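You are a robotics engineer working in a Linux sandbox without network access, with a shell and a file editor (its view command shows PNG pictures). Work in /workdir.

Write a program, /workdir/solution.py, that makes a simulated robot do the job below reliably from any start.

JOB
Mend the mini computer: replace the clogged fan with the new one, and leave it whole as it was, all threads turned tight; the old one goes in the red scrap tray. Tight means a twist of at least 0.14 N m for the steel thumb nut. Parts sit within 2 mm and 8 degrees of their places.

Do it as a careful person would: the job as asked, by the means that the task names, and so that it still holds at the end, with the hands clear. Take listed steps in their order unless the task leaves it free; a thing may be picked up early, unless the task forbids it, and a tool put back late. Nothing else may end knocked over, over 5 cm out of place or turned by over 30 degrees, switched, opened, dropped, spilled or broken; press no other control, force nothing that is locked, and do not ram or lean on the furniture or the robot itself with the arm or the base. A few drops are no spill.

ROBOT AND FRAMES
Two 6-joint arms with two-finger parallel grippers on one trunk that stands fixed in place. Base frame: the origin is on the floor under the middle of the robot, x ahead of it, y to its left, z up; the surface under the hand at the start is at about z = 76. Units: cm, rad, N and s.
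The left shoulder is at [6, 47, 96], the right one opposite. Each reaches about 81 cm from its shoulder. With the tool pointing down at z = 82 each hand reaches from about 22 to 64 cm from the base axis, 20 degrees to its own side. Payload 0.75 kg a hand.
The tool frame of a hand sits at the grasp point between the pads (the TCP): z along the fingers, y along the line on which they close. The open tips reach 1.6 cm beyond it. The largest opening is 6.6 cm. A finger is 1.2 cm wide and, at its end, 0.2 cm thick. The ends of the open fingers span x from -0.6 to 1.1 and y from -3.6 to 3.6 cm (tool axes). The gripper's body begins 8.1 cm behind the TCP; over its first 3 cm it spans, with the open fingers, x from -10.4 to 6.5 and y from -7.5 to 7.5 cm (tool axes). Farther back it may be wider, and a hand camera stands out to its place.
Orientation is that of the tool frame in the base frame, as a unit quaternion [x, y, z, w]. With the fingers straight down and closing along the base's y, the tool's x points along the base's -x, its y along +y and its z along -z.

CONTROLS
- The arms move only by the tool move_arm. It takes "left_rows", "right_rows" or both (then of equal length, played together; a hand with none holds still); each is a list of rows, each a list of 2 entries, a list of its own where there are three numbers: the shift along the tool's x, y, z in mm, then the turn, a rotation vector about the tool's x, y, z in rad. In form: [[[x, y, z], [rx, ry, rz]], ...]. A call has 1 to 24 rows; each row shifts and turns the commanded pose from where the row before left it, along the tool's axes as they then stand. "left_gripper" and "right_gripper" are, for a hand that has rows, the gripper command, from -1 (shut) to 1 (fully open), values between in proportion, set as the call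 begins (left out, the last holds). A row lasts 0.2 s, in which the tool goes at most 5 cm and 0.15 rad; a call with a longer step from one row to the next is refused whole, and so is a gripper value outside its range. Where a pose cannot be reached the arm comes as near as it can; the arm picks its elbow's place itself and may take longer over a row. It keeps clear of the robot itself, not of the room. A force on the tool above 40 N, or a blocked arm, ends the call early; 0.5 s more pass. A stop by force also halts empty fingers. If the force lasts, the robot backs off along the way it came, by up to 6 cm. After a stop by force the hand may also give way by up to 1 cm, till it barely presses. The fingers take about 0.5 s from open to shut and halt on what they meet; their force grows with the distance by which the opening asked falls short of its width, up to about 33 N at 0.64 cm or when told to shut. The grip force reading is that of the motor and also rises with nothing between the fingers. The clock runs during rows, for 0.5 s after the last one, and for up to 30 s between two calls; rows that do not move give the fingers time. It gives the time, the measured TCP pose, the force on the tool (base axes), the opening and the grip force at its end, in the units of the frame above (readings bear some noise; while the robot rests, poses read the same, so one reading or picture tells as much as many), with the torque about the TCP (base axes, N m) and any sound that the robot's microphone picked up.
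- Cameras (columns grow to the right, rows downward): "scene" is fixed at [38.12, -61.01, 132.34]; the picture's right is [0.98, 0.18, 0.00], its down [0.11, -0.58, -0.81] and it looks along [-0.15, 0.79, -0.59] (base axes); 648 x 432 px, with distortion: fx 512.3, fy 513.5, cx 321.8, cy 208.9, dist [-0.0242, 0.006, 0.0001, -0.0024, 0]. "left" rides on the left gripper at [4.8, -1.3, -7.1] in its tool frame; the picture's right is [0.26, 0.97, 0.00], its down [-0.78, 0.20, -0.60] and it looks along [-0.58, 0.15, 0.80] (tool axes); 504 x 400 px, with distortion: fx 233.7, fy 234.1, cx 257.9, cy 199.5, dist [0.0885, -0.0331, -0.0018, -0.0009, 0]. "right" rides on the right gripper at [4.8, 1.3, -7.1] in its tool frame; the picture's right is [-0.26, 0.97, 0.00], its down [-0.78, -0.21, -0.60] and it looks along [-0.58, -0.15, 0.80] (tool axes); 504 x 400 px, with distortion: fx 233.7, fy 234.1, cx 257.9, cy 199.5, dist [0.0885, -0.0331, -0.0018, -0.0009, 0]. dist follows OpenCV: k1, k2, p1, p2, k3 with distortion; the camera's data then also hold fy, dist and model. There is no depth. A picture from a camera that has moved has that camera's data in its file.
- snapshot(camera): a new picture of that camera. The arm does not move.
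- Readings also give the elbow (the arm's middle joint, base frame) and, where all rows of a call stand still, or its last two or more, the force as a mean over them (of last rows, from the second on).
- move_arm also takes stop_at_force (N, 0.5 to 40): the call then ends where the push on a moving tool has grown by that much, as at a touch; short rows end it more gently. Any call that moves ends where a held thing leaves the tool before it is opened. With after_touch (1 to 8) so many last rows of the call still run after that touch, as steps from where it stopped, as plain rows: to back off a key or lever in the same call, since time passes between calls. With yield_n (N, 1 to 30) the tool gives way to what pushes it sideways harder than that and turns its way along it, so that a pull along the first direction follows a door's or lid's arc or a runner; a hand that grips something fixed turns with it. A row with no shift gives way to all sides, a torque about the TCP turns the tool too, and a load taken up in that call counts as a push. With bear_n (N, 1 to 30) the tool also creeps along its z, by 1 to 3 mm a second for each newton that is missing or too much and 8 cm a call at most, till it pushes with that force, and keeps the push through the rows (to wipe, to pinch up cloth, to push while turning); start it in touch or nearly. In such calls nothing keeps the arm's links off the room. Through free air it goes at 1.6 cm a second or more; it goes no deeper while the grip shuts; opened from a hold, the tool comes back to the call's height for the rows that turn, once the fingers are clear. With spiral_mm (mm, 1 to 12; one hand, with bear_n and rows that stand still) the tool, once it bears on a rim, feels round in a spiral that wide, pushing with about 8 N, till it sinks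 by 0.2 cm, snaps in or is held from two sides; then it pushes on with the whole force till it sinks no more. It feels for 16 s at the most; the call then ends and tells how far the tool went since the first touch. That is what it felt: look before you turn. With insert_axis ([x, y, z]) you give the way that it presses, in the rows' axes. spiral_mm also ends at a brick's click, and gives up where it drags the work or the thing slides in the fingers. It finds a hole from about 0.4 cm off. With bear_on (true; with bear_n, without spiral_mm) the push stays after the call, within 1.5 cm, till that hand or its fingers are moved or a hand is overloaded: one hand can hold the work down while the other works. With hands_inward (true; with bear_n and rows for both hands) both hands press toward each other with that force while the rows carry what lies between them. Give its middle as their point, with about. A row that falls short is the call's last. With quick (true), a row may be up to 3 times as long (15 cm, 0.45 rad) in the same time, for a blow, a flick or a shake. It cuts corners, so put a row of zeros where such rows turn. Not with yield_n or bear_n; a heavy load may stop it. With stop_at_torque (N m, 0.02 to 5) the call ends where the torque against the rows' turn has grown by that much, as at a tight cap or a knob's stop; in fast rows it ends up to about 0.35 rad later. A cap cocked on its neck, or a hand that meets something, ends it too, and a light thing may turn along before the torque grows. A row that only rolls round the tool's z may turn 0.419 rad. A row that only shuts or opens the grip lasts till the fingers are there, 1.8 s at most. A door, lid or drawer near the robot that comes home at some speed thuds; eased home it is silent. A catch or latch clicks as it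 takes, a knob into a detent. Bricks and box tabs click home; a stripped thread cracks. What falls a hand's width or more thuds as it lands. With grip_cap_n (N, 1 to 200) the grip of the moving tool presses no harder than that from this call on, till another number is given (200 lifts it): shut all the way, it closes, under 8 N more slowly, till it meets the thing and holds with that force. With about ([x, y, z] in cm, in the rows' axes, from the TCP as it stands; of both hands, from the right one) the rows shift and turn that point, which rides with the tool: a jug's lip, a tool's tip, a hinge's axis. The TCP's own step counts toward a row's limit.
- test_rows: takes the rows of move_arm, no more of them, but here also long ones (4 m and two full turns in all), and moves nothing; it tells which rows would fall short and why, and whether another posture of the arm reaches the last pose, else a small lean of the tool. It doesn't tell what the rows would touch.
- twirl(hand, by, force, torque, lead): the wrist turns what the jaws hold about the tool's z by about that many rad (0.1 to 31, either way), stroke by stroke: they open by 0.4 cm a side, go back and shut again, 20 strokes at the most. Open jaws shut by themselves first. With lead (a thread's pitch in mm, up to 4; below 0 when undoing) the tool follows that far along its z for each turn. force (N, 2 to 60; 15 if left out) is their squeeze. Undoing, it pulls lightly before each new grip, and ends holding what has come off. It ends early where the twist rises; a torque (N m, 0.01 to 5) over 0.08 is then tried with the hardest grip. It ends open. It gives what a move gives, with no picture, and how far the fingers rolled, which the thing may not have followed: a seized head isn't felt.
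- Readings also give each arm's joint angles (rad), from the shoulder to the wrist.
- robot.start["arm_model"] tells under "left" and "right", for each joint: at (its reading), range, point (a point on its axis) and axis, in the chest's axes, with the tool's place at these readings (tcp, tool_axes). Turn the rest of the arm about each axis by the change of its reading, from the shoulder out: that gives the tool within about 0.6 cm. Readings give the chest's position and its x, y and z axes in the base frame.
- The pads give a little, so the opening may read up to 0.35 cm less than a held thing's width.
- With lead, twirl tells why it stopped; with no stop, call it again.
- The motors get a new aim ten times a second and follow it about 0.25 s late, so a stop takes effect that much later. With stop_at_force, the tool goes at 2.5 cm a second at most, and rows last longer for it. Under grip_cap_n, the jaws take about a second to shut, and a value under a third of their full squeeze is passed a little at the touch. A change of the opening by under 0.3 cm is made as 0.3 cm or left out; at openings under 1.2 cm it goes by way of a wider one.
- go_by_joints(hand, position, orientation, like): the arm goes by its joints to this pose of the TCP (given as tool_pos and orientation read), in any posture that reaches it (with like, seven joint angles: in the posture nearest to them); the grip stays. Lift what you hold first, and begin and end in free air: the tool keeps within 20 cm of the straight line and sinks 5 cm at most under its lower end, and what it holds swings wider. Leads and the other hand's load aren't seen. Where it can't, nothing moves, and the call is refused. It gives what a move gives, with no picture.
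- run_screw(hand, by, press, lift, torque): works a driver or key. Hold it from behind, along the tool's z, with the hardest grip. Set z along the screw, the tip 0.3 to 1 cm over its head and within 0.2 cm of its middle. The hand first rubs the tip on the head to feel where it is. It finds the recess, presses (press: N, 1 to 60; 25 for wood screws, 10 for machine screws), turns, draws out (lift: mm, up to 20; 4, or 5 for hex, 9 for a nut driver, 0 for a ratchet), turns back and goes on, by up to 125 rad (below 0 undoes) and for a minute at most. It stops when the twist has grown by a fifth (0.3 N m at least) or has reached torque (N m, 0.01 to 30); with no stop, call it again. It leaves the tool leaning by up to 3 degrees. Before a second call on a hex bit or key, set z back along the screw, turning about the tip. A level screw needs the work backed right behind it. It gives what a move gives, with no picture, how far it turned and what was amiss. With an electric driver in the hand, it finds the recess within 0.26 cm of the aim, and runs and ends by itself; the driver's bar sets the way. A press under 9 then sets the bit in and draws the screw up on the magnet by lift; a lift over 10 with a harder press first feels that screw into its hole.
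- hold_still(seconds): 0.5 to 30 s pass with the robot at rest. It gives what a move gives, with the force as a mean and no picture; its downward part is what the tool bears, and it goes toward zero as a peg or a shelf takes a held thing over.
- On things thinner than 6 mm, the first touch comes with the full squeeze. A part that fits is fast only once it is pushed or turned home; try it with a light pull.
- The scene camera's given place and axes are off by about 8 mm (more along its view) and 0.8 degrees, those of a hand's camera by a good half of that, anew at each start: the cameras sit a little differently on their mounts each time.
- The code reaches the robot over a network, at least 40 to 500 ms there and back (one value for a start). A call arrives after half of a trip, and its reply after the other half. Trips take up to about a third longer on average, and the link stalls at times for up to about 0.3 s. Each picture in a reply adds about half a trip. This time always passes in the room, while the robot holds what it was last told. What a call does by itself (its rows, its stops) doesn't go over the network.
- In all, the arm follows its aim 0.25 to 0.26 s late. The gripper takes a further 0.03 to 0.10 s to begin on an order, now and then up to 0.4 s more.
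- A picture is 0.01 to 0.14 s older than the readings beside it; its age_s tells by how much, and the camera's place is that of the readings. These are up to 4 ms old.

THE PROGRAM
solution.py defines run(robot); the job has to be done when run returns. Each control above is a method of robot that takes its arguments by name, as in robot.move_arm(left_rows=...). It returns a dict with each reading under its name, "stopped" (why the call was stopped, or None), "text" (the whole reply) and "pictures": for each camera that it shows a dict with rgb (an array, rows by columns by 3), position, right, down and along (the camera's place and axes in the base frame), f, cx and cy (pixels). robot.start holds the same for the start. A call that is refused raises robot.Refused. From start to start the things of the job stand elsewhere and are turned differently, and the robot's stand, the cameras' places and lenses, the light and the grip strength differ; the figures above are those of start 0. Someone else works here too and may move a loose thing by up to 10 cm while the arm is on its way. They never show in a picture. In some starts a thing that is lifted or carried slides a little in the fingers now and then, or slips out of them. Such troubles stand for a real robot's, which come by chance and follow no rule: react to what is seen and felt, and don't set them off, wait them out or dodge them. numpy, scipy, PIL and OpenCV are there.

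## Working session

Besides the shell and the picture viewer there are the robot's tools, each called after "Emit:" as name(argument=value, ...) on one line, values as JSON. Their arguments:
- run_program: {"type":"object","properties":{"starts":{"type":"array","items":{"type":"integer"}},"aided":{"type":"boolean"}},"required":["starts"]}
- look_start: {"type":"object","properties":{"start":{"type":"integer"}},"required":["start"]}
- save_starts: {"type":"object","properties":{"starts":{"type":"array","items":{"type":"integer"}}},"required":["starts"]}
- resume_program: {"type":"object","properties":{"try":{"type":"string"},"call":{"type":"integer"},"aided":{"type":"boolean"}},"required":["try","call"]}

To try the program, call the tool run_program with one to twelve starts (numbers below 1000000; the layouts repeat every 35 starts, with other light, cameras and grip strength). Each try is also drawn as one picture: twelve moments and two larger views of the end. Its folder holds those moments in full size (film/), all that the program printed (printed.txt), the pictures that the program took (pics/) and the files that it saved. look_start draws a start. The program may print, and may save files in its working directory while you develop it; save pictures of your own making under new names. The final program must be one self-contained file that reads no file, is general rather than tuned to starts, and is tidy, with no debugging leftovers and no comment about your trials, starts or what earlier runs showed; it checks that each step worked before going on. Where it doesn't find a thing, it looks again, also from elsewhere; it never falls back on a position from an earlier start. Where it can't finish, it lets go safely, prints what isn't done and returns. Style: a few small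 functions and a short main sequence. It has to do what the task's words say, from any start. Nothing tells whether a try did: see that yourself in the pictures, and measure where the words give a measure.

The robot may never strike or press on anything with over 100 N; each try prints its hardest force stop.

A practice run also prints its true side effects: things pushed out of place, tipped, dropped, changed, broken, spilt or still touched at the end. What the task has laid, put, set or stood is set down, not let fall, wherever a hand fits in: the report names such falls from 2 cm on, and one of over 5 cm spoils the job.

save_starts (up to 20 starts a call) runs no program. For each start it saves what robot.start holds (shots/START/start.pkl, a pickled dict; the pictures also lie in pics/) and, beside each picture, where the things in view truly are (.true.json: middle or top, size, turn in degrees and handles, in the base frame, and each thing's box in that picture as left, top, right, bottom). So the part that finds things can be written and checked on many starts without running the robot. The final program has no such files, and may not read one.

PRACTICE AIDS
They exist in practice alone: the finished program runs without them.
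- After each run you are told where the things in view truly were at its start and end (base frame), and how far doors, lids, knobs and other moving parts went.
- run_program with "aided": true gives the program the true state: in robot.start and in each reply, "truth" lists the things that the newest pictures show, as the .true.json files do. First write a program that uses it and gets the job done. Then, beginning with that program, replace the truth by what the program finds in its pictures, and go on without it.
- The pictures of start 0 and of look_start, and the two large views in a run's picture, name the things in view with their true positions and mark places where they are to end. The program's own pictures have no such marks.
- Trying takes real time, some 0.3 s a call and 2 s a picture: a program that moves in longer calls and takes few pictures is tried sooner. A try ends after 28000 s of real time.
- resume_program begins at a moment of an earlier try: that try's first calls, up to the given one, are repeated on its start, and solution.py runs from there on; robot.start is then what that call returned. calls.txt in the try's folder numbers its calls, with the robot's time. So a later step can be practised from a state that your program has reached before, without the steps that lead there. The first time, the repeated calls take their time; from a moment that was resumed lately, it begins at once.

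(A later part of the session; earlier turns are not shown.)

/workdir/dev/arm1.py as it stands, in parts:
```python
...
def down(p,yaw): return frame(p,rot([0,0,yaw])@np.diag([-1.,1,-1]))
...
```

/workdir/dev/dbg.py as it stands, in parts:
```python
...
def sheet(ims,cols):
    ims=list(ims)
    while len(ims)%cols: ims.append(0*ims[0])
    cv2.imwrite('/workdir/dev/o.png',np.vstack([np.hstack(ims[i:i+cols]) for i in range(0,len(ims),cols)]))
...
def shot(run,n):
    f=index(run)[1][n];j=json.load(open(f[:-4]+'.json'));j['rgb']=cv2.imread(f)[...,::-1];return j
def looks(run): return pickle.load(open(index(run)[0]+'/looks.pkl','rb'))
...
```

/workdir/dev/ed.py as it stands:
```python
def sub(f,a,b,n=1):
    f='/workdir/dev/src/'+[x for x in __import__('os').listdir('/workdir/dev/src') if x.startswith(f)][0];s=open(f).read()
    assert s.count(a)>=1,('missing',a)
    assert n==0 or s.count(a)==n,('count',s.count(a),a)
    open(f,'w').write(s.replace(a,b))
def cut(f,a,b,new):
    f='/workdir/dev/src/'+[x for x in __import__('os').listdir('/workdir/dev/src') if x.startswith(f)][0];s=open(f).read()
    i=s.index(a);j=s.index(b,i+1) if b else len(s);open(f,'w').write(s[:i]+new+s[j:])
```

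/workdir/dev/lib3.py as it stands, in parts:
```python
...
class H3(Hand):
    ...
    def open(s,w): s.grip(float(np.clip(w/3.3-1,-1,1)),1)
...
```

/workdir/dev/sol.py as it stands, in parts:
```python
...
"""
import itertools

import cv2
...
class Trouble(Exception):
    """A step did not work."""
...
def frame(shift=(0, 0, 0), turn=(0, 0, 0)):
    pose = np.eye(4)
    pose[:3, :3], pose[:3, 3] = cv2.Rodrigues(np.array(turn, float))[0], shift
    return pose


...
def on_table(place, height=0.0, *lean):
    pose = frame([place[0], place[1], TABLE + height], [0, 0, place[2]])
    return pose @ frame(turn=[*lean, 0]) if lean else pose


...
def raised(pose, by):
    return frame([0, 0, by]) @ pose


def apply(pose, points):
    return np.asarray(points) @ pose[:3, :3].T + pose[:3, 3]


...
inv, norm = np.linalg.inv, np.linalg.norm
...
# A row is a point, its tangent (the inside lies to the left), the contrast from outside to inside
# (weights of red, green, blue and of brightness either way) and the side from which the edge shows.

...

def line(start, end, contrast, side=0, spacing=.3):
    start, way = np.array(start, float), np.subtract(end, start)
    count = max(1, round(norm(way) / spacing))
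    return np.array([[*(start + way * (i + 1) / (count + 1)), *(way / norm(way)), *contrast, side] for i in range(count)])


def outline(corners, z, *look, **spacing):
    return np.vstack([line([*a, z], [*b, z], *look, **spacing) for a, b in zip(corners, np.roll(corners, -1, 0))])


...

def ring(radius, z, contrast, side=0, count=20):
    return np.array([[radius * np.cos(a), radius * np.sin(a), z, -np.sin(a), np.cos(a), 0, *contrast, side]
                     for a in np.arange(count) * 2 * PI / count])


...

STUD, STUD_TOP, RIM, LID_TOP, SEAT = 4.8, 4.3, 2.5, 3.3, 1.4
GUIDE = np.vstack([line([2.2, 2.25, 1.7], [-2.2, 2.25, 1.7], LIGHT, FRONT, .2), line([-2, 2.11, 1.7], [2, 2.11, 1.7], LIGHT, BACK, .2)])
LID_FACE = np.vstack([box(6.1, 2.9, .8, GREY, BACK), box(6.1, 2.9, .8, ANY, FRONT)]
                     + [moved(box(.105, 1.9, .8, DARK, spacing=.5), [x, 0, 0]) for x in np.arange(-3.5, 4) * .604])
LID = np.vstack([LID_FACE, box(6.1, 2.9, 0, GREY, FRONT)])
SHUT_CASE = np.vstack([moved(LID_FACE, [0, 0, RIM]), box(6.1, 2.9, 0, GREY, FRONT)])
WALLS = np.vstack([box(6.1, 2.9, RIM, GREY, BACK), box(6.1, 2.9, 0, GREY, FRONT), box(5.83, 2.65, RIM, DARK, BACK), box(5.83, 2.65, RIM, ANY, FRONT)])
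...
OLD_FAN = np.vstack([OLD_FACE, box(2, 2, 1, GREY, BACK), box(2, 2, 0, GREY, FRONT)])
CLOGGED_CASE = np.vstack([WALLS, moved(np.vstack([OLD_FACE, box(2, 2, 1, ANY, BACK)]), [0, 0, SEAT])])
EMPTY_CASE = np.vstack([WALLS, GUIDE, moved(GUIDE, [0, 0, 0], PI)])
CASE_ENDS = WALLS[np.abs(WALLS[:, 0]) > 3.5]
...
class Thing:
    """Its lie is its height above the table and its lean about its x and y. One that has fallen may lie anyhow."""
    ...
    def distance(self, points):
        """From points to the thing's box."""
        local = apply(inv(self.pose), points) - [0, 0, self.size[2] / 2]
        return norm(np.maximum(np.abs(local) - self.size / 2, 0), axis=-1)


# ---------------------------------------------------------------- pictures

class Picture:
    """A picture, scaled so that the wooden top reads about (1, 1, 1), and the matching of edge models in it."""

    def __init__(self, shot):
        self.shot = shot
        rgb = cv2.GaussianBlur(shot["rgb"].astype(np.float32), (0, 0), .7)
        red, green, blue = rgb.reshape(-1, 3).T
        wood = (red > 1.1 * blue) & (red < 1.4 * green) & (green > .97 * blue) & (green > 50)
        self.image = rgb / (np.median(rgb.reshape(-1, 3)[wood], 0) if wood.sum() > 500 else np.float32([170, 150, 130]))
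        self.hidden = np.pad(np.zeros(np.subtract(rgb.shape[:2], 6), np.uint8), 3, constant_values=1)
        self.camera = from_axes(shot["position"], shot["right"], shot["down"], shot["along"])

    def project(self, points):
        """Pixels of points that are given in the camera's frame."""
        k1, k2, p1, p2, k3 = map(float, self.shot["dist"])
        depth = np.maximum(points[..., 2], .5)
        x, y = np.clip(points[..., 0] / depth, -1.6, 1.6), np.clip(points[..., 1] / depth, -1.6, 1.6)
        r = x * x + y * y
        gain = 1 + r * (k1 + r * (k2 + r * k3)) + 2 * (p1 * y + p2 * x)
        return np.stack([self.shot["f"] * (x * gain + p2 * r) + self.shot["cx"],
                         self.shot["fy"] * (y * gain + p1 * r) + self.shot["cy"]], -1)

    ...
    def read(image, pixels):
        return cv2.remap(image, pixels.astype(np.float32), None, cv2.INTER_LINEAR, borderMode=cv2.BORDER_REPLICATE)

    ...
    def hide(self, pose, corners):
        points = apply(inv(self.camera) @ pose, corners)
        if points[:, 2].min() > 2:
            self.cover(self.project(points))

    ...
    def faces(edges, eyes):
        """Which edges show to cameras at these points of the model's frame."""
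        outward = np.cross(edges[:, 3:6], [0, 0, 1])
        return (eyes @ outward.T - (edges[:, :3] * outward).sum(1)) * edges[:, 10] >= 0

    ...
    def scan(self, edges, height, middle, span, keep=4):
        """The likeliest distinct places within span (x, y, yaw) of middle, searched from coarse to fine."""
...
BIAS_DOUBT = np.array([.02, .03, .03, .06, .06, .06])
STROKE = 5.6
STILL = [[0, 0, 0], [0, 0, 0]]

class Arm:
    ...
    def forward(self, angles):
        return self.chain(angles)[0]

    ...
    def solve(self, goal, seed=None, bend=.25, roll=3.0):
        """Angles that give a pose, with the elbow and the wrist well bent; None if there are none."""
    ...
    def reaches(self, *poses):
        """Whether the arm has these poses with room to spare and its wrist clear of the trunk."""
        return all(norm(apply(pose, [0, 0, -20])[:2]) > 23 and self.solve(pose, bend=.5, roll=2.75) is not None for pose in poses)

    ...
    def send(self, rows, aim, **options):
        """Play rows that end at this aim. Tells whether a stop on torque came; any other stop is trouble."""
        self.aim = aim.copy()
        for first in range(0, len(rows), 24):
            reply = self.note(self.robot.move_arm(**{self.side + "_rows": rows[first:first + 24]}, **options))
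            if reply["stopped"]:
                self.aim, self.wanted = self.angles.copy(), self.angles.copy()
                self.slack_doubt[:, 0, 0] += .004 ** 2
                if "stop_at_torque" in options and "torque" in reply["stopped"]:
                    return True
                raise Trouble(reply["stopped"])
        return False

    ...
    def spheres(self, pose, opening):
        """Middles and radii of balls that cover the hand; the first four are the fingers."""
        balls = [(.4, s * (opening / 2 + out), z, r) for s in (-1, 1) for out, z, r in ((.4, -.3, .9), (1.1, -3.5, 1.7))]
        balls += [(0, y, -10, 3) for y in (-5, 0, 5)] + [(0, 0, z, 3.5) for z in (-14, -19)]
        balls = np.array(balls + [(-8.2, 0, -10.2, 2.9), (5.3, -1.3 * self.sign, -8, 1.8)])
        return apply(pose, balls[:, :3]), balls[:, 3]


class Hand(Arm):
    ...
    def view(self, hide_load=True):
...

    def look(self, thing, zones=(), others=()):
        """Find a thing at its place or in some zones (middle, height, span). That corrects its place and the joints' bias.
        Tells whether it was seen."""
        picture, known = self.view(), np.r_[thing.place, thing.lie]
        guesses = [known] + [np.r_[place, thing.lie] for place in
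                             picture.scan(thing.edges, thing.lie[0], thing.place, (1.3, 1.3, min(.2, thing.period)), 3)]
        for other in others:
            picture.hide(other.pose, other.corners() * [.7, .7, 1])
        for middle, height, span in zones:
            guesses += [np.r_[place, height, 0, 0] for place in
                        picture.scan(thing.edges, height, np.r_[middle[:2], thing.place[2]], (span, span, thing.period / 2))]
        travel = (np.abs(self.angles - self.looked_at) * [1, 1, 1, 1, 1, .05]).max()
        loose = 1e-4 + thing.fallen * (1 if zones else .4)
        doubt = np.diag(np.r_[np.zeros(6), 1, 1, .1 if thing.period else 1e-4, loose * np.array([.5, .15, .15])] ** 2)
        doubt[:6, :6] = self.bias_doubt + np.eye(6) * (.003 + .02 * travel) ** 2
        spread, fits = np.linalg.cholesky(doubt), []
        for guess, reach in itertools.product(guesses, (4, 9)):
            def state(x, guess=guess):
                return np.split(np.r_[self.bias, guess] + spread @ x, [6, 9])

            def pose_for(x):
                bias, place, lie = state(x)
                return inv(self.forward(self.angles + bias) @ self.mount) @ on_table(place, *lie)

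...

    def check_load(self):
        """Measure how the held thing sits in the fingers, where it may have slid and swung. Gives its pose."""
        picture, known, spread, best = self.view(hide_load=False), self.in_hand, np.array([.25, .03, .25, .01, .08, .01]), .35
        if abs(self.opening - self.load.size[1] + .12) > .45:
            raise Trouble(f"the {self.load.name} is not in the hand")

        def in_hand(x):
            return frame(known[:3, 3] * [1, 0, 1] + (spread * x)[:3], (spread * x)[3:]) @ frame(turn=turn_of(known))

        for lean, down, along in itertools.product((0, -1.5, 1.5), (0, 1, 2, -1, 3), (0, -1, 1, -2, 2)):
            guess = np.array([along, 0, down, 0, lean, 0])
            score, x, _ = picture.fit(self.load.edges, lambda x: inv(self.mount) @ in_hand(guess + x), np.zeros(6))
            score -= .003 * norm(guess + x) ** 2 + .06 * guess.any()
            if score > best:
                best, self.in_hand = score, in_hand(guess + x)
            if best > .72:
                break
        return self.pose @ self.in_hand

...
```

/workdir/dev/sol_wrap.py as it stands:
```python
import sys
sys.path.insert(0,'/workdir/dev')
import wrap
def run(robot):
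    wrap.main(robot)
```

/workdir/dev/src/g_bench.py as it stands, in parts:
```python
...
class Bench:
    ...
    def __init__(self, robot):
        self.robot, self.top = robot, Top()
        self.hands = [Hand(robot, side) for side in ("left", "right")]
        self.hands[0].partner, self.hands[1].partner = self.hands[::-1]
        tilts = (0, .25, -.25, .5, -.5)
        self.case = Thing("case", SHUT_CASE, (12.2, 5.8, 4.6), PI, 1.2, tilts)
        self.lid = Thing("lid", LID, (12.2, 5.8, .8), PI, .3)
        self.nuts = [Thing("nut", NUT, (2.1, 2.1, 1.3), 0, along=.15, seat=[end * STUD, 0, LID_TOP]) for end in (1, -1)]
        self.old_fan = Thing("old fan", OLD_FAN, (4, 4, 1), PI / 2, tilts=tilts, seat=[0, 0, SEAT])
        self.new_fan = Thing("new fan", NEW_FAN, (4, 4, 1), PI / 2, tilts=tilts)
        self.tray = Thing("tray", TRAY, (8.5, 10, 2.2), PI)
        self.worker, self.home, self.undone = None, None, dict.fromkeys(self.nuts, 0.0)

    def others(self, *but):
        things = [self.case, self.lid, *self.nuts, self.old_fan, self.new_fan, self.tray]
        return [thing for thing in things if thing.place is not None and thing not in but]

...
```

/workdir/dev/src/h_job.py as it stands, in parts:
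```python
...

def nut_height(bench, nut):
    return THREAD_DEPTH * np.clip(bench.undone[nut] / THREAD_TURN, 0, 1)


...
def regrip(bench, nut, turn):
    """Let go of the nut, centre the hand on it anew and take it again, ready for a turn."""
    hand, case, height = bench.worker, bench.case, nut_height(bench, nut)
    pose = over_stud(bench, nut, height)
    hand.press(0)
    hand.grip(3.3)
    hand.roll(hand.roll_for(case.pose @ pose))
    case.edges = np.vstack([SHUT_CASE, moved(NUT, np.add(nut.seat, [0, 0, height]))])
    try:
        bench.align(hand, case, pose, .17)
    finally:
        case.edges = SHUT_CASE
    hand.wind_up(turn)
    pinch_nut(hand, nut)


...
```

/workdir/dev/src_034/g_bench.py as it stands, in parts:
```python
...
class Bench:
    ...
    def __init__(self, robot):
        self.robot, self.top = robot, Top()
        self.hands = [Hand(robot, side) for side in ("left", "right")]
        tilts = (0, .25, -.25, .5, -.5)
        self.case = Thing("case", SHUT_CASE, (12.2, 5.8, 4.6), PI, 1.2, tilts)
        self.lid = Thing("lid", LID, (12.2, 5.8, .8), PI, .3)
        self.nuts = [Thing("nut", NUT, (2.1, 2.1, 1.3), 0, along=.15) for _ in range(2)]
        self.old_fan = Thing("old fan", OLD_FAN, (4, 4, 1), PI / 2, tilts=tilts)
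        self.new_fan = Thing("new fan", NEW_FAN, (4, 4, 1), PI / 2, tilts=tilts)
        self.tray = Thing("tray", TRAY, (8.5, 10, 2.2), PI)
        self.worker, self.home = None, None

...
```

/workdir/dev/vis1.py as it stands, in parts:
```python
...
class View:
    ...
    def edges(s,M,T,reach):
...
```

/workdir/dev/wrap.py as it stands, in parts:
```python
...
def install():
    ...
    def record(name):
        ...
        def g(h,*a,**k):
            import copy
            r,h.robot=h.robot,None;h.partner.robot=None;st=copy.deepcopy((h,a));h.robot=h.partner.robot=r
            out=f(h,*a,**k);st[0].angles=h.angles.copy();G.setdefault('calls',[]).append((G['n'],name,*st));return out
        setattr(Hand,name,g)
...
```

Emit:
run_program(starts=[25], aided=true)

```text
start 25: the program ran to its end; ended at 22 s after 21 calls; force stops 0; side effects: none; picture: runs/041_start25/film.png
truly, at the start (base frame, cm): mini computer case middle [43.7, 9.7, 78.1], turned -57.0 degrees; vented lid middle [43.7, 9.7, 78.9], turned -57.0 degrees; new fan middle [41.6, -5.8, 76.5], turned -96.0 degrees; steel thumb nut middle [41.1, 13.7, 80.0], turned -57.0 degrees; steel thumb nut middle [46.2, 5.7, 80.0], turned -57.0 degrees; clogged fan middle [43.7, 9.7, 77.9], turned -57.0 degrees; red scrap tray top [30.5, 6.9, 76.4], turned 101.0 degrees; empty white reel middle [48.5, -4.5, 77.2], turned -70.0 degrees; red scrap tray middle [30.5, 6.9, 77.1], turned 101.0 degrees; mug middle [58.0, -12.0, 80.7], turned -120.0 degrees; kitchen scale tare button middle [57.4, 2.5, 77.9], slid to -0.0 (shut 0.0, open 0.2); water bottle middle [72.0, -13.0, 86.6], turned -70.0 degrees; top desk drawer middle [43.5, 3.1, 61.8], slid to 0.0 (shut 0.0, open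 36.0); kitchen scale middle [66.0, 8.0, 76.9], turned -90.0 degrees
truly, at the end (base frame, cm): mini computer case middle [43.7, 9.7, 78.1], turned -57.0 degrees; vented lid middle [43.7, 9.7, 78.9], turned -57.0 degrees; new fan middle [41.6, -5.8, 76.5], turned -96.0 degrees; steel thumb nut middle [41.1, 13.7, 80.0], turned -57.0 degrees; steel thumb nut middle [46.2, 5.7, 80.0], turned -57.0 degrees; clogged fan middle [43.7, 9.7, 77.9], turned -57.0 degrees; red scrap tray top [30.5, 6.9, 76.4], turned 101.0 degrees; red scrap tray middle [30.5, 6.9, 77.1], turned 101.0 degrees; empty white reel middle [48.5, -4.5, 77.2], turned -70.0 degrees; top desk drawer middle [43.5, 3.1, 61.8], slid to 0.0 (shut 0.0, open 36.0); kitchen scale tare button middle [57.4, 2.5, 77.9], slid to -0.0 (shut 0.0, open 0.2); mug middle [58.0, -12.0, 80.7], turned -120.0 degrees; kitchen scale middle [66.0, 8.0, 76.9], turned -90.0 degrees; soldering iron middle [61.1, 39.4, 79.9], turned -90.0 degrees
truly, parts that move: kitchen scale tare button slides from 0 (shut) to 2 (open) mm: -0 at the start, -0 to -0 on the way, -0 at the end; top desk drawer slides from 0 (shut) to 360 (open) mm: 0 at the start, 0 to 0 on the way, 0 at the end; middle desk drawer slides from 0 (shut) to 360 (open) mm: 0 at the start, 0 to 0 on the way, 0 at the end
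ort by 0.4 cm and 0.0 rad; no clear posture reaches the last pose from here; it does with the tool turned by [-0.157, 0.192, -0.087] rad about the base axes)
30 6 -0.33 0.5 rows 1 12 bulk [17.52 10.27 82.78] left hand would fall short: row 10, 11, 12 (row 10: the arm would meet the robot's body; short by 0.4 cm and 0.0 rad; no clear posture reaches the last pose from here; it does with the tool turned by [-0.087, 0.227, -0.087] rad about the base axes)
32 6 0 0.5 rows 4 14 bulk [18.81  6.   82.78] left hand would fall short: row 13, 14 (row 13: the arm would meet the robot's body; short by 0.9 cm and 0.0 rad; no clear posture reaches the last pose from here; it does with the tool turned by [-0.157, 0.192, -0.087] rad about the base axes)
34 6 0 0.5 rows 4 14 bulk [20.81  6.   82.78] left hand would fall short: row 14 (row 14: the arm would meet the robot's body; short by 0.5 cm and 0.0 rad; no clear posture reaches the last pose from here; it does with the tool turned by [-0.157, 0.192, -0.087] rad about the base axes)
36 6 0 0.5 rows 3 14 bulk [22.81  6.   82.78] every row is in reach
24 6 0 0 rows 6 17 bulk [15.42  6.   88.1 ] every row is in reach
27 6 0 0 rows 7 18 bulk [18.42  6.   88.1 ] every row is in reach
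24 6 0 0.25 rows 3 13 bulk [12.77  6.   85.73] every row is in reach
27 6 0 0.25 rows 4 15 bulk [15.77  6.   85.73] every row is in reach
30 6 0 0.25 rows 4 15 bulk [18.77  6.   85.73] every row is in reach
22 26 0 0 rows 9 20 bulk [13.42 26.   88.1 ] every row is in reach
30 26 0 0.5 rows 8 18 bulk [16.81 26.   82.78] left hand would fall short: row 16, 17, 18 (row 16: the arm would meet the robot's body; short by 0.3 cm and 0.0 rad; no clear posture reaches the last pose from here; it does with the tool turned by [0.0, 0.262, 0.0] rad about the base axes)
long
long
{'stopped': None} ["left joints allow a turn about the tool's z of: [1.222, -4.887]"]
{'stopped': None} ["left hand out of reach, approached as far as the arm can: row 4 (row 4: the arm would meet the robot's body; short by 1.8 cm and 0.0 rad)", "left joints allow a turn about the tool's z of: [1.396, -4.712]"]
[0.05 0.04 0.88] [ 0.    0.04  0.   -0.05 -0.04  0.06] [ 0.    0.02 -0.   -0.02 -0.02  0.03]
{'stopped': None} ["left joints allow a turn about the tool's z of: [1.396, -4.712]"]
[0.05 0.04 0.88] [ 0.    0.04  0.   -0.05 -0.04  0.06]
{'stopped': None} ["left joints allow a turn about the tool's z of: [1.222, -4.887]"]
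[ 0.07  0.36 -0.37] [ 0.    0.01  0.01 -0.03 -0.05  0.05]
```

```bash
cd /workdir/dev; python - <<'E'
from ed import *
sub('d','''            if reply["stopped"]:
                self.aim''','''            if reply["stopped"] or "out of reach" in reply["text"]:
                self.aim''')
sub('d','''                if "stop_at_torque" in options and "torque" in reply["stopped"]:
                    return True
                raise Trouble(reply["stopped"])''','''                if "stop_at_torque" in options and "torque" in str(reply["stopped"]):
                    return True
                raise Trouble(reply["stopped"] or "the arm fell short")''')
sub('d','''        """Whether the arm has these poses with room to spare and its wrist clear of the trunk."""
        return all(norm(apply(pose, [0, 0, -20])[:2]) > 23 and self.solve(pose, bend=.5, roll=2.75) is not None for pose in poses)''',
'''        """Whether the arm has these poses with room to spare and the hand clear of the robot's stand."""
        return all(np.all(norm(np.maximum(middles[:, ::2] - STAND_EDGE, 0), axis=1) > radii + 2.3)
                   and self.solve(pose, bend=.5, roll=2.75) is not None for pose in poses for middles, radii in [self.spheres(pose, 0)])''')
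sub('d','STROKE = 5.6\n','STAND_EDGE = (17.5, 80.5)\nSTROKE = 5.6\n')
E
cp sol_wrap.py ../solution.py; cat dbg.py | head -70; grep -n "look.* nut" ../runs/038_start14/log.txt | awk '$2>=600' | cut -c1-170 | head -20;  grep "look.* nut" ../runs/039_start25/log.txt | cut -c1-170 | head -20
```

```text
import sys,time,json,pickle,os;sys.path.insert(0,'/workdir/dev')
from sol import *
np.set_printoptions(precision=2,suppress=True,linewidth=200)
def draw(p,M=None,T=None,sc=2,gam=.8,crop=None,text=''):
    im=cv2.resize((255*(p.shot['rgb'][...,::-1]/255)**gam).astype(np.uint8),None,fx=sc,fy=sc,interpolation=cv2.INTER_CUBIC)
    if M is not None:
        px,n,way,w,seen=p.find_edges(M,T,1.5)
        for u,a,b,c in zip(px,way,w,seen):
            if c: cv2.circle(im,tuple(np.round((u+.5)*sc-.5).astype(int).tolist()),1,(0,255,0) if b>.4 and abs(a)<.8 else (255,0,255),-1)
        if crop:
            c=np.round(p.project(T[:3,3])*sc).astype(int);k=int(crop*sc);im=cv2.copyMakeBorder(im,k,k,k,k,0);c=np.clip(c,0,np.array(im.shape[1::-1])-2*k);im=im[c[1]:c[1]+2*k,c[0]:c[0]+2*k].copy()
    cv2.putText(im,text,(4,16),0,.55,(0,255,255),2)
    return im
def sheet(ims,cols):
    ims=list(ims)
    while len(ims)%cols: ims.append(0*ims[0])
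    cv2.imwrite('/workdir/dev/o.png',np.vstack([np.hstack(ims[i:i+cols]) for i in range(0,len(ims),cols)]))
def start(s): return pickle.load(open(f'/workdir/shots/{s}/start.pkl','rb'))
def true(s,cam,n):
    t=[x for x in json.load(open(f'/workdir/shots/{s}/pics/000_{cam}.true.json'))['things'] if x['name']==n and 'centre' in x]
    return t and t[0]
SD=np.array([1,1,1.5,.06,.06,.1])
def fit6(p,M,T0,reach=5,SD=SD):
    f=lambda x:T0@frame((SD*x)[:3],(SD*x)[3:]);sc,x,_=p.fit(M,f,np.zeros(6),reach);return sc,f(x)

import glob,functools
@functools.lru_cache(None)
def index(run):
    d=glob.glob('/workdir/runs/'+run)[0]
    ns=[int(l.split()[0]) for l in open(d+'/calls.txt') if 'snapshot' in l]
    fs=sorted((f for f in glob.glob(d+'/pics/*.png') if not os.path.basename(f).startswith('000')),key=lambda f:int(os.path.basename(f).split('_')[0]))
    return d,dict(zip(ns[::-1],fs[::-1]))
def shot(run,n):
    f=index(run)[1][n];j=json.load(open(f[:-4]+'.json'));j['rgb']=cv2.imread(f)[...,::-1];return j
def looks(run): return pickle.load(open(index(run)[0]+'/looks.pkl','rb'))
def ck(run,k): return pickle.load(open(index(run)[0]+'/ck/%d.pkl'%k,'rb'))[0]
def mapim(b,marks=(),sc=2):
    im=cv2.cvtColor((b.top.bare*160+40).astype(np.uint8),cv2.COLOR_GRAY2BGR)
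    for t in b.others(): im[b.top.distance(t)<.1]=(0,140,255)
    for h in b.hands: im[np.abs(norm(b.top.cells[...,:2]-h.shoulder,axis=2)-58)<.15]=(255,0,0)
    for m in marks: im[tuple(((np.array(m[:2])-b.top.CORNER)/.25).astype(int))]=(0,0,255)
    return cv2.resize(im[::-1,::-1],None,fx=sc,fy=sc,interpolation=cv2.INTER_NEAREST)
478: 607  912.9     look right nut True s 0.57 n 58 [39.34  4.19 -1.31] [2.51 0.01 0.01] err [-0.56 14.59  2.81] -0.0 tilt 90 tool [ 9.16 -9.14  7.27]
484: 612  929.1         look left nut True s 0.47 n 55 [39.37  4.44 -1.31] [ 4.32  0.01 -0.  ] err [  7.67 -12.46   4.32] 0.0 tilt 0 tool [ 0.24 -0.62  5.04]
485: 614  932.5       look left nut False s 0.23 n 56 [39.37  4.44 -1.31] [ 4.32  0.01 -0.  ] err [  7.67 -12.46   4.32] 0.0 tilt 0 tool [ 0.11 -0.14  3.02]
494: 620  942.8     look left nut True s 0.48 n 58 [39.64  2.85 -1.31] [ 1.43 -0.03 -0.01] err [-0.26 13.25  1.73] 0.0 tilt 90 tool [-6.74 -2.33  9.35]
500: 623  949.9         look left nut True s 0.45 n 55 [40.15  3.81 -1.31] [ 4.28 -0.02  0.04] err [ 0.25 14.21  4.58] -0.0 tilt 90 tool [ 0.57 -0.99  4.66]
501: 625  953.3       look left nut True s 0.42 n 54 [40.84  4.79 -1.31] [ 4.27 -0.02  0.04] err [  9.14 -12.11   4.27] -0.0 tilt 0 tool [ 0.72 -0.96  3.58]
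502: 627  955.3       look left nut True s 0.43 n 56 [40.83  4.44 -1.31] [ 4.28 -0.02  0.05] err [ 0.93 14.84  4.58] 0.0 tilt 90 tool [-0.3   0.04  3.39]
503: 629  957.1       look left nut True s 0.45 n 53 [41.64  5.4  -1.31] [ 4.28 -0.02  0.05] err [  9.94 -11.5    4.28] -0.0 tilt 0 tool [ 0.82 -1.11  3.7 ]
504: 631  959.1       look left nut True s 0.44 n 56 [41.26  4.83 -1.31] [ 4.27 -0.02  0.05] err [ 1.36 15.23  4.57] 0.0 tilt 90 tool [-0.35  0.33  3.37]
505: 633  960.8       look left nut True s 0.43 n 56 [40.87  4.34 -1.31] [ 4.28 -0.01  0.05] err [ 0.97 14.74  4.58] 0.0 tilt 90 tool [-0.36  0.36  3.41]
506: 635  963.0     look left nut False s 0.32 n 56 [40.87  4.34 -1.31] [ 4.28 -0.01  0.05] err [ 0.97 14.74  4.58] 0.0 tilt 90 tool [-0.05 -0.09  1.72]
515: 641  973.0     look left nut True s 0.49 n 57 [40.26  2.6  -1.31] [2.51 0.01 0.  ] err [ 0.36 13.    2.81] -0.0 tilt 90 tool [-7.61 -1.78  8.42]
521: 644  980.0         look left nut True s 0.46 n 53 [38.1   3.56 -1.31] [-0.06  0.03  0.01] err [-1.8  13.96  0.24] 0.0 tilt 90 tool [ 1.29  1.91 10.21]
522: 647  985.5       look left nut False s 0.18 n 55 [38.1   3.56 -1.31] [-0.06  0.03  0.01] err [-1.8  13.96  0.24] 0.0 tilt 90 tool [ 0.34 -0.06  5.2 ]
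531: 653  995.8     look left nut True s 0.55 n 57 [41.72  3.61 -1.31] [ 2.47  0.01 -0.02] err [ 1.82 14.01  2.77] 0.0 tilt 90 tool [-5.92 -5.43  8.42]
537: 656 1002.8         look left nut True s 0.41 n 38 [40.58  5.53 -1.31] [3.25 0.03 0.01] err [  8.88 -11.37   3.25] 0.0 tilt 0 tool [1.94 0.76 5.99]
538: 659 1007.4       look left nut False s 0.16 n 56 [40.58  5.53 -1.31] [3.25 0.03 0.01] err [  8.88 -11.37   3.25] 0.0 tilt 0 tool [ 0.16 -0.2   3.73]
547: 665 1017.5     look left nut True s 0.49 n 58 [41.64  2.94 -1.31] [ 2.47 -0.03  0.01] err [ 1.74 13.34  2.77] 0.0 tilt 90 tool [-7.86 -2.93  8.32]
553: 668 1024.4         look left nut True s 0.47 n 56 [39.65  3.62 -1.31] [3.24 0.   0.01] err [-0.25 14.02  3.54] -0.0 tilt 90 tool [0.8  1.74 6.76]
554: 671 1029.0       look left nut False s 0.17 n 56 [39.65  3.62 -1.31] [3.24 0.   0.01] err [-0.25 14.02  3.54] -0.0 tilt 90 tool [-0.08 -0.19  3.34]
 178  278.0     look left nut True s 0.84 n 56 [44.   16.9   3.14]  err [ 0.1 -0.1  0. ] -0.0 tilt 0 tool [0.2  0.1  5.98]
 275  443.2     look left nut True s 0.76 n 55 [26.08 20.3  -0.53] [-0.24  0.02  0.01] err [ 0.18 -0.2  -0.24] -0.0 tilt 180 tool [ 1.65  1.85 10.78]
 496  763.8           look left nut True s 0.76 n 56 [44.27 16.64  3.14]  err [ 0.37 -0.36  0.  ] -0.0 tilt 0 tool [ 0.25 -0.25  8.23]
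 498  767.0         look left nut True s 0.71 n 55 [44.26 16.63  3.14]  err [ 0.36 -0.37 -0.  ] -0.0 tilt 0 tool [ 0.42 -0.07  3.33]
 500  768.6         look left nut True s 0.71 n 56 [44.26 16.62  3.14]  err [ 0.36 -0.38 -0.  ] -0.0 tilt 0 tool [0.27 0.08 3.5 ]
 502  770.7       look left nut True s 0.76 n 56 [44.27 16.58  3.14]  err [ 0.37 -0.42 -0.  ] -0.0 tilt 0 tool [0.12 0.12 1.86]
 695 1041.0           look left nut True s 0.61 n 56 [26.24 20.03 -0.53]  err [ 0.34 -0.47 -0.  ] 0.0 tilt 180 tool [-0.1  -0.26  8.68]
 697 1043.3         look left nut True s 0.56 n 55 [26.34 19.97 -0.53]  err [ 0.44 -0.53 -0.  ] 0.0 tilt 180 tool [-0.51  0.12  3.24]
 699 1045.0         look left nut True s 0.53 n 56 [26.29 19.96 -0.53]  err [ 0.39 -0.54 -0.  ] 0.0 tilt 180 tool [-0.21 -0.11  3.46]
 701 1047.0       look left nut True s 0.62 n 56 [26.32 19.92 -0.53]  err [ 0.42 -0.58 -0.  ] 0.0 tilt 180 tool [-0.2  -0.11  2.13]
 738 1093.1     look left nut False s 0.20 n 57 [40.77  5.97 -1.23] [3.3 0.  0. ] err [ 0.17 -0.33  0.  ] 0.0 tilt 180 tool [-4.81 -2.    7.54]
 740 1097.2     look left nut False s 0.22 n 57 [40.77  5.97 -1.23] [3.3 0.  0. ] err [ 0.17 -0.33  0.  ] 0.0 tilt 180 tool [-5.1  -2.15 12.27]
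 742 1103.2     look left nut True s 0.61 n 56 [40.73  6.02 -1.23] [ 3.29  0.02 -0.03] err [ 0.13 -0.28 -0.01] 0.0 tilt 180 tool [-0.14 -2.32 12.21]
 766 1142.1     look left nut False s 0.20 n 57 [40.66  5.91 -1.24] [3.3 0.  0. ] err [ 0.06 -0.19  0.  ] -0.0 tilt 180 tool [-4.91 -2.07  7.44]
 768 1146.2     look left nut False s 0.24 n 57 [40.66  5.91 -1.24] [3.3 0.  0. ] err [ 0.06 -0.19  0.  ] -0.0 tilt 180 tool [-4.97 -2.   12.45]
 770 1152.2     look left nut True s 0.60 n 56 [40.64  5.84 -1.24] [ 3.26  0.02 -0.02] err [ 0.04 -0.26 -0.04] 0.0 tilt 180 tool [-0.2  -2.41 12.44]
```

```bash
cd /workdir/dev; cp -r src src_039; cat > t9.py <<'E'
from dbg import *
ims=[]
for run,ns in (('039_start25',(275,695,697,701,742,496,498)),('038_start14',(607,))):
    L={l[0]:l for l in looks(run)}
    for n in ns:
        _,text,meta,cam,T,truth=L[n];p=Picture(shot(run,n))
        t=[x for x in truth if x['name']=='steel thumb nut' and 'centre' in x]
        t=max(t,key=lambda x:x['tilt']) if n not in(496,498) else min(t,key=lambda x:x['tilt'])
        if n==275: print(t)
        if n==607: print(t)
        c=p.project(apply(inv(cam),np.array(t['centre'])+[.2,-.3,0])).round().astype(int)
        im=cv2.copyMakeBorder(p.shot['rgb'][...,::-1].copy(),50,50,50,50,0)[c[1]:c[1]+100,c[0]:c[0]+100]
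        im=cv2.resize(im,None,fx=3,fy=3,interpolation=cv2.INTER_CUBIC);cv2.putText(im,'%d t%d'%(n,t['tilt']),(4,16),0,.55,(0,255,255),2);ims.append(im)
sheet(ims,4)
E
python t9.py
```

```text
{'name': 'steel thumb nut', 'centre': [25.9, 20.5, 76.6], 'size': [2.1, 2.1, 1.3], 'yaw': 130.0, 'tilt': 180, 'foot_top_z': [76.0, 77.3]}
{'name': 'steel thumb nut', 'centre': [39.9, -10.4, 77.0], 'size': [2.1, 2.1, 1.3], 'yaw': -90.0, 'tilt': 90, 'foot_top_z': [75.7, 78.3]}
```

View /workdir/dev/o.png

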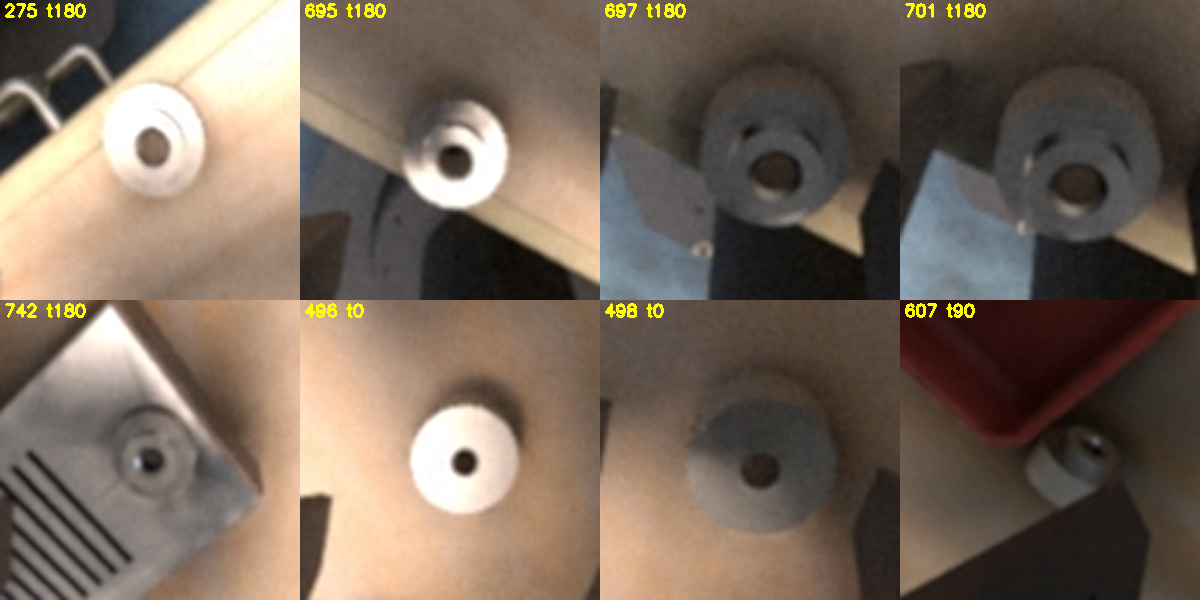

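```bash
cd /workdir/dev; python - <<'E'
from ed import *
sub('b','''and the side from which the edge shows.''','''and the direction from which the edge shows.''')
cut('b','def line(','def outline(','''def line(start, end, contrast, side=0, spacing=.3):
    start, way = np.array(start, float), np.subtract(end, start)
    count, tangent = max(1, round(norm(way) / spacing)), way / norm(way)
    return np.array([[*(start + way * (i + 1) / (count + 1)), *tangent, *contrast, *(side * np.cross(tangent, [0, 0, 1]))]
                     for i in range(count)])


''')
cut('b','def ring(','STUD, STUD_TOP','''def ring(radius, z, contrast, side=0, count=20, up=0):
    return np.array([[radius * cos, radius * sin, z, -sin, cos, 0, *contrast, side * cos, side * sin, up]
                     for angle in np.arange(count) * 2 * PI / count for cos, sin in [(np.cos(angle), np.sin(angle))]])


def moved(edges, pose):
    return np.c_[apply(pose, edges[:, :3]), edges[:, 3:6] @ pose[:3, :3].T, edges[:, 6:10], edges[:, 10:] @ pose[:3, :3].T]


''')
sub('b',"moved(box(.105, 1.9, .8, DARK, spacing=.5), [x, 0, 0])","moved(box(.105, 1.9, .8, DARK, spacing=.5), frame([x, 0, 0]))")
sub('b',"moved(LID_FACE, [0, 0, RIM])","moved(LID_FACE, frame([0, 0, RIM]))")
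sub('b',"box(2, 2, 1, ANY, BACK)]), [0, 0, SEAT])","box(2, 2, 1, ANY, BACK)]), frame([0, 0, SEAT]))")
sub('b',"moved(GUIDE, [0, 0, 0], PI)","moved(GUIDE, frame(turn=[0, 0, PI]))")
sub('b',"POSTS =",'''NUT_BELOW = np.vstack([ring(1.05, -.45, GREY, 0, 32, 1), ring(1.05, -1.3, GREY, FRONT), ring(.62, 0, ANY, 0, 16, 1), ring(.34, 0, DARK, 0, 16, 1)])
WHOLE_NUT = np.vstack([ring(1.05, 1.3, GREY, 0, 32, 1), ring(1.05, .45, GREY, FRONT), ring(.265, 1.3, DARK, 0, 16, 1),
                       moved(NUT_BELOW, frame(turn=[PI, 0, 0]))])
POSTS =''')
sub('b','''        return norm(np.maximum(np.abs(local) - self.size / 2, 0), axis=-1)
''','''        return norm(np.maximum(np.abs(local) - self.size / 2, 0), axis=-1)

    def postures(self):
        return [self]


class Nut(Thing):
    """A thumb nut. It may come to rest tipped about its y: leaning, on its side or upside down."""

    def __init__(self, end):
        super().__init__("nut", NUT, (2.1, 2.1, 1.3), 0, along=.15, seat=[end * STUD, 0, LID_TOP])
        self.tip, self.undone = 0, 0.0

    @staticmethod
    def resting(tip):
        sin, cos = np.sin(tip), np.cos(tip)
        return frame([0, 0, max(1.05 * sin + .425 * abs(cos), .62 * sin + .875 * cos)], [0, tip, 0]) @ frame([0, 0, -.875])

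    def tipped(self, tip):
        self.tip, self.period = tip, 2 * PI * (0 < tip < PI)
        self.edges = moved(WHOLE_NUT, self.resting(tip)) if tip or self.fallen else NUT
        return self

    def postures(self):
        return [copy.copy(self).tipped(tip) for tip in (0, .8, PI / 2, PI)]
''')
sub('a','import itertools\n','import copy\nimport itertools\n')
sub('c','''        outward = np.cross(edges[:, 3:6], [0, 0, 1])
        return (eyes @ outward.T - (edges[:, :3] * outward).sum(1)) * edges[:, 10] >= 0''','''        return eyes @ edges[:, 10:].T >= (edges[:, :3] * edges[:, 10:]).sum(1)''')
cut('e','    def look(','        travel = (np','''    def look(self, thing, zones=(), hidden=()):
        """Find a thing at its place or in some zones (middle, height, span), leaving out boxes (pose, corners) of others.
        That corrects its place and the joints' bias. Tells whether it was seen."""
        picture = self.view()
        for pose, corners in hidden:
            picture.hide(pose, corners * [.7, .7, 1])
        score, posture, bias, place, lie, doubt = max((fit for posture in (thing.postures() if thing.fallen and zones else [thing])
                                                       for fit in self.matches(picture, posture, zones)), key=lambda fit: fit[0])
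        if score > .42:
            vars(thing).update(vars(posture), place=place, lie=lie)
            self.bias, self.bias_doubt, self.looked_at = bias, doubt, self.angles
        return score > .42

    def matches(self, picture, thing, zones):
        """Fits of a thing's place and lie, and of the joints' bias, from several guesses."""
        known = np.r_[thing.place, thing.lie]
        guesses = [known] + [np.r_[place, thing.lie] for place in
                             picture.scan(thing.edges, thing.lie[0], thing.place, (1.3, 1.3, min(.2, thing.period)), 3)]
        for middle, height, span in zones:
            guesses += [np.r_[place, height, 0, 0] for place in
                        picture.scan(thing.edges, height, np.r_[middle[:2], thing.place[2]], (span, span, thing.period / 2))]
''')
cut('e','        spread, fits = np.linalg.cholesky(doubt), []','    def check_load','''        spread = np.linalg.cholesky(doubt)
        for guess, reach in itertools.product(guesses, (4, 9)):
            def state(x, guess=guess):
                return np.split(np.r_[self.bias, guess] + spread @ x, [6, 9])

            def pose_for(x):
                bias, place, lie = state(x)
                return inv(self.forward(self.angles + bias) @ self.mount) @ on_table(place, *lie)

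            score, x, left = picture.fit(thing.edges, pose_for, np.zeros(12), reach)
            score -= .004 * x @ x + .12 * (norm(guess - known) > 3 or thing.fallen)
            yield score, thing, *state(x), (spread @ left @ spread.T)[:6, :6]

''')
sub('g','''[Thing("nut", NUT, (2.1, 2.1, 1.3), 0, along=.15, seat=[end * STUD, 0, LID_TOP]) for end in (1, -1)]''','[Nut(1), Nut(-1)]')
sub('g','self.worker, self.home, self.undone = None, None, dict.fromkeys(self.nuts, 0.0)','self.worker, self.home = None, None')
sub('h','moved(NUT, np.add(nut.seat, [0, 0, height]))','moved(NUT, raised(frame(nut.seat), height))')
s=open('src/h_job.py').read().replace('bench.undone[nut]','nut.undone').replace('nut_height(bench, nut)','nut_height(nut)');open('src/h_job.py','w').write(s)
E
grep -n "nut_height\|others" src/h_job.py src/g_bench.py | cut -c1-190
```

```text
src/h_job.py:11:    for thing in bench.others():
src/h_job.py:23:            if hand.mount_score and hand.look(thing, [(thing.place, 0, 12)], bench.others(thing)):
src/h_job.py:24:                bench.top.survey(hand.view(), 30, bench.others())
src/h_job.py:29:            bench.top.survey(hand.view(), 42, bench.others())
src/h_job.py:72:def nut_height(nut):
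src/h_job.py:94:    pose = over_stud(bench, nut, nut_height(nut))
src/h_job.py:103:    hand, case, height = bench.worker, bench.case, nut_height(nut)
src/h_job.py:186:        apart = min((norm(middles[:, None] - others, axis=2) - radii[:, None] - sizes).min()
src/h_job.py:187:                    for others, sizes in (worker.spheres(raised(pull, rise), 4.8) for rise in (0, 2, 4, 6)))
src/h_job.py:394:    for thing in bench.others():
src/g_bench.py:19:    def others(self, *but):
src/g_bench.py:61:        for other in self.others(thing):
src/g_bench.py:78:        zones, others = [(thing.place, thing.lie[0], 14)], self.others(thing)
src/g_bench.py:81:            others = [other for other in others if other not in (self.case, self.tray)]
src/g_bench.py:82:        if hand.look(thing, zones, others):
src/g_bench.py:86:                if hand.look(thing, zones, others):
src/g_bench.py:110:        return min([(middles[4:, 2] - radii[4:]).min() - TABLE - 2.4] + [(thing.distance(middles) - radii).min() for thing in self.others(*but)])
src/g_bench.py:124:        return self.top.room(np.dstack([spots.real, spots.imag]), self.others(thing), thing).min(0) - .8
src/g_bench.py:149:        under = [other for other in self.others(thing) if other.distance(thing.pose[:3, 3]) < .1]
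src/g_bench.py:203:            self.top.survey(hand.view(), 24, self.others())
```

```bash
cd /workdir/dev; cat > t10.py <<'E'
import glob,re
for run in sorted(glob.glob('/workdir/runs/03[4-9]_start*')):
    try: L=open(run+'/log.txt').read().split('\n')
    except Exception: continue
    tool=None;out=[];step=''
    for i,l in enumerate(L):
        if '=== STEP' in l: step=l.split()[-1][:8]
        m=re.search(r'look \w+ (lid|case|nut|new fan|old fan) True.*tool \[(.*)\]',l)
        if m: tool=(m.group(1),[float(x) for x in m.group(2).split()])
        m=re.search(r'grip \w+ 0 ([\d.]+)',l)
        if m and tool: last=(tool,m.group(1),l.split()[0])
        if 'held thing left' in l and '!!' in l:
            loads=[x for x in L[max(0,i-12):i] if ' load ' in x]
            out.append('   SLIP %s n=%s gripped at n=%s %s z=%.2f w=%s %s'%(step,l.split()[0],last[2],last[0][0],last[0][1][2],last[1],loads[-1].split('[')[1][:18] if loads else ''))
    ih=[re.search(r'load \w+ (.*?) s ([\d.]+) n \d+ \[(.*?)\]',l) for l in L];ih=[(m.group(1),float(m.group(2)),[float(x) for x in m.group(3).split()]) for m in ih if m]
    def seq(n):
        z=[x[2][2] for x in ih if x[0]==n];o=z[:1]
        for v in z:
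            if abs(v-o[-1])>.15:o.append(v)
        return ' '.join('%.2f'%v for v in o[:7])
    print(run[-11:],'lid',seq('lid'),'| nut',seq('nut'),'| fan',seq('new fan'),'| old',seq('old fan'));print('\n'.join(out)) if out else 0
E
python t10.py
```

```text
/034_start0 lid 1.86 | nut 1.70 2.03 1.82 1.98 | fan 2.05 | old 1.93
/034_start1 lid 1.91 | nut 2.02 | fan 2.28 | old 2.19
   SLIP scrap_ol n=387 gripped at n=383 old fan z=2.22 w=3.88 
   SLIP put_on_l n=474 gripped at n=459 lid z=1.90 w=5.72 
   SLIP put_on_l n=507 gripped at n=493 lid z=1.87 w=5.72 
   SLIP put_on_l n=570 gripped at n=562 lid z=1.87 w=5.72 
034_start11 lid 2.02 1.71 1.91 1.74 1.91 1.75 | nut 1.87 2.03 | fan 1.99 | old 2.12 1.76
/034_start2 lid 1.91 | nut 1.86 | fan 2.15 | old 2.07 1.88
/034_start3 lid  | nut 1.91 | fan  | old 
/034_start7 lid  | nut  | fan  | old 
/038_start1 lid 1.89 | nut 2.07 | fan  | old 
   SLIP take_off n=308 gripped at n=307 case z=4.35 w=5.72 
038_start11 lid 2.12 1.96 | nut 1.89 | fan 2.03 | old 2.18
   SLIP scrap_ol n=355 gripped at n=353 old fan z=1.99 w=3.88 
038_start13 lid 1.91 | nut 2.08 1.87 | fan 2.05 | old 2.25 2.03
038_start14 lid 1.65 1.89 | nut 1.97 | fan 1.93 | old 2.17
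038_start17 lid 1.90 | nut 2.04 1.84 | fan 1.95 | old 2.09
   SLIP take_off n=279 gripped at n=278 case z=4.45 w=5.75 
038_start21 lid  | nut  | fan  | old 
/038_start3 lid 1.94 | nut 1.89 | fan 2.06 | old 2.18
/038_start7 lid 2.00 | nut 1.91 | fan 2.09 | old 2.41 1.93
/039_start1 lid 1.68 1.86 1.66 | nut 1.94 1.75 | fan 2.40 | old 2.66 1.97
   SLIP put_on_l n=464 gripped at n=454 lid z=1.98 w=5.72 0.31 0.   1.86] at
   SLIP put_on_l n=585 gripped at n=505 lid z=1.79 w=5.72 0.53 0.   1.66] at
039_start12 lid 2.09 1.80 | nut 2.13 1.82 1.99 | fan 1.93 | old 2.24
039_start14 lid 1.86 | nut 2.17 1.95 1.79 | fan 1.89 | old 2.03 1.71
039_start21 lid 2.30 | nut 2.27 1.89 1.67 1.82 | fan 2.05 1.83 | old 2.27
039_start22 lid 1.97 | nut 1.94 1.72 | fan 1.77 | old 2.14
039_start23 lid 1.82 | nut 2.04 1.69 | fan 1.99 | old 2.07 1.84
   SLIP take_off n=310 gripped at n=306 case z=4.31 w=5.73 
   SLIP take_off n=328 gripped at n=324 lid z=1.98 w=5.73 
039_start25 lid 2.00 | nut 2.30 1.82 2.11 | fan 2.67 1.87 | old 1.96
   SLIP take_off n=269 gripped at n=265 case z=5.75 w=1.9 
039_start28 lid 1.81 2.02 1.74 1.99 | nut 1.83 2.02 | fan 1.79 1.62 1.95 1.70 | old 1.90
039_start29 lid  | nut 2.05 | fan  | old 
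   SLIP take_off n=284 gripped at n=280 case z=4.45 w=5.73 
/039_start6 lid 2.02 | nut 2.05 1.77 | fan 1.84 | old 2.16 1.79
/039_start7 lid 1.88 1.66 | nut 1.91 1.71 | fan 1.79 | old 2.19
/039_start8 lid 2.11 1.76 | nut 1.89 1.69 | fan 1.74 2.01 | old 2.23 1.86
```

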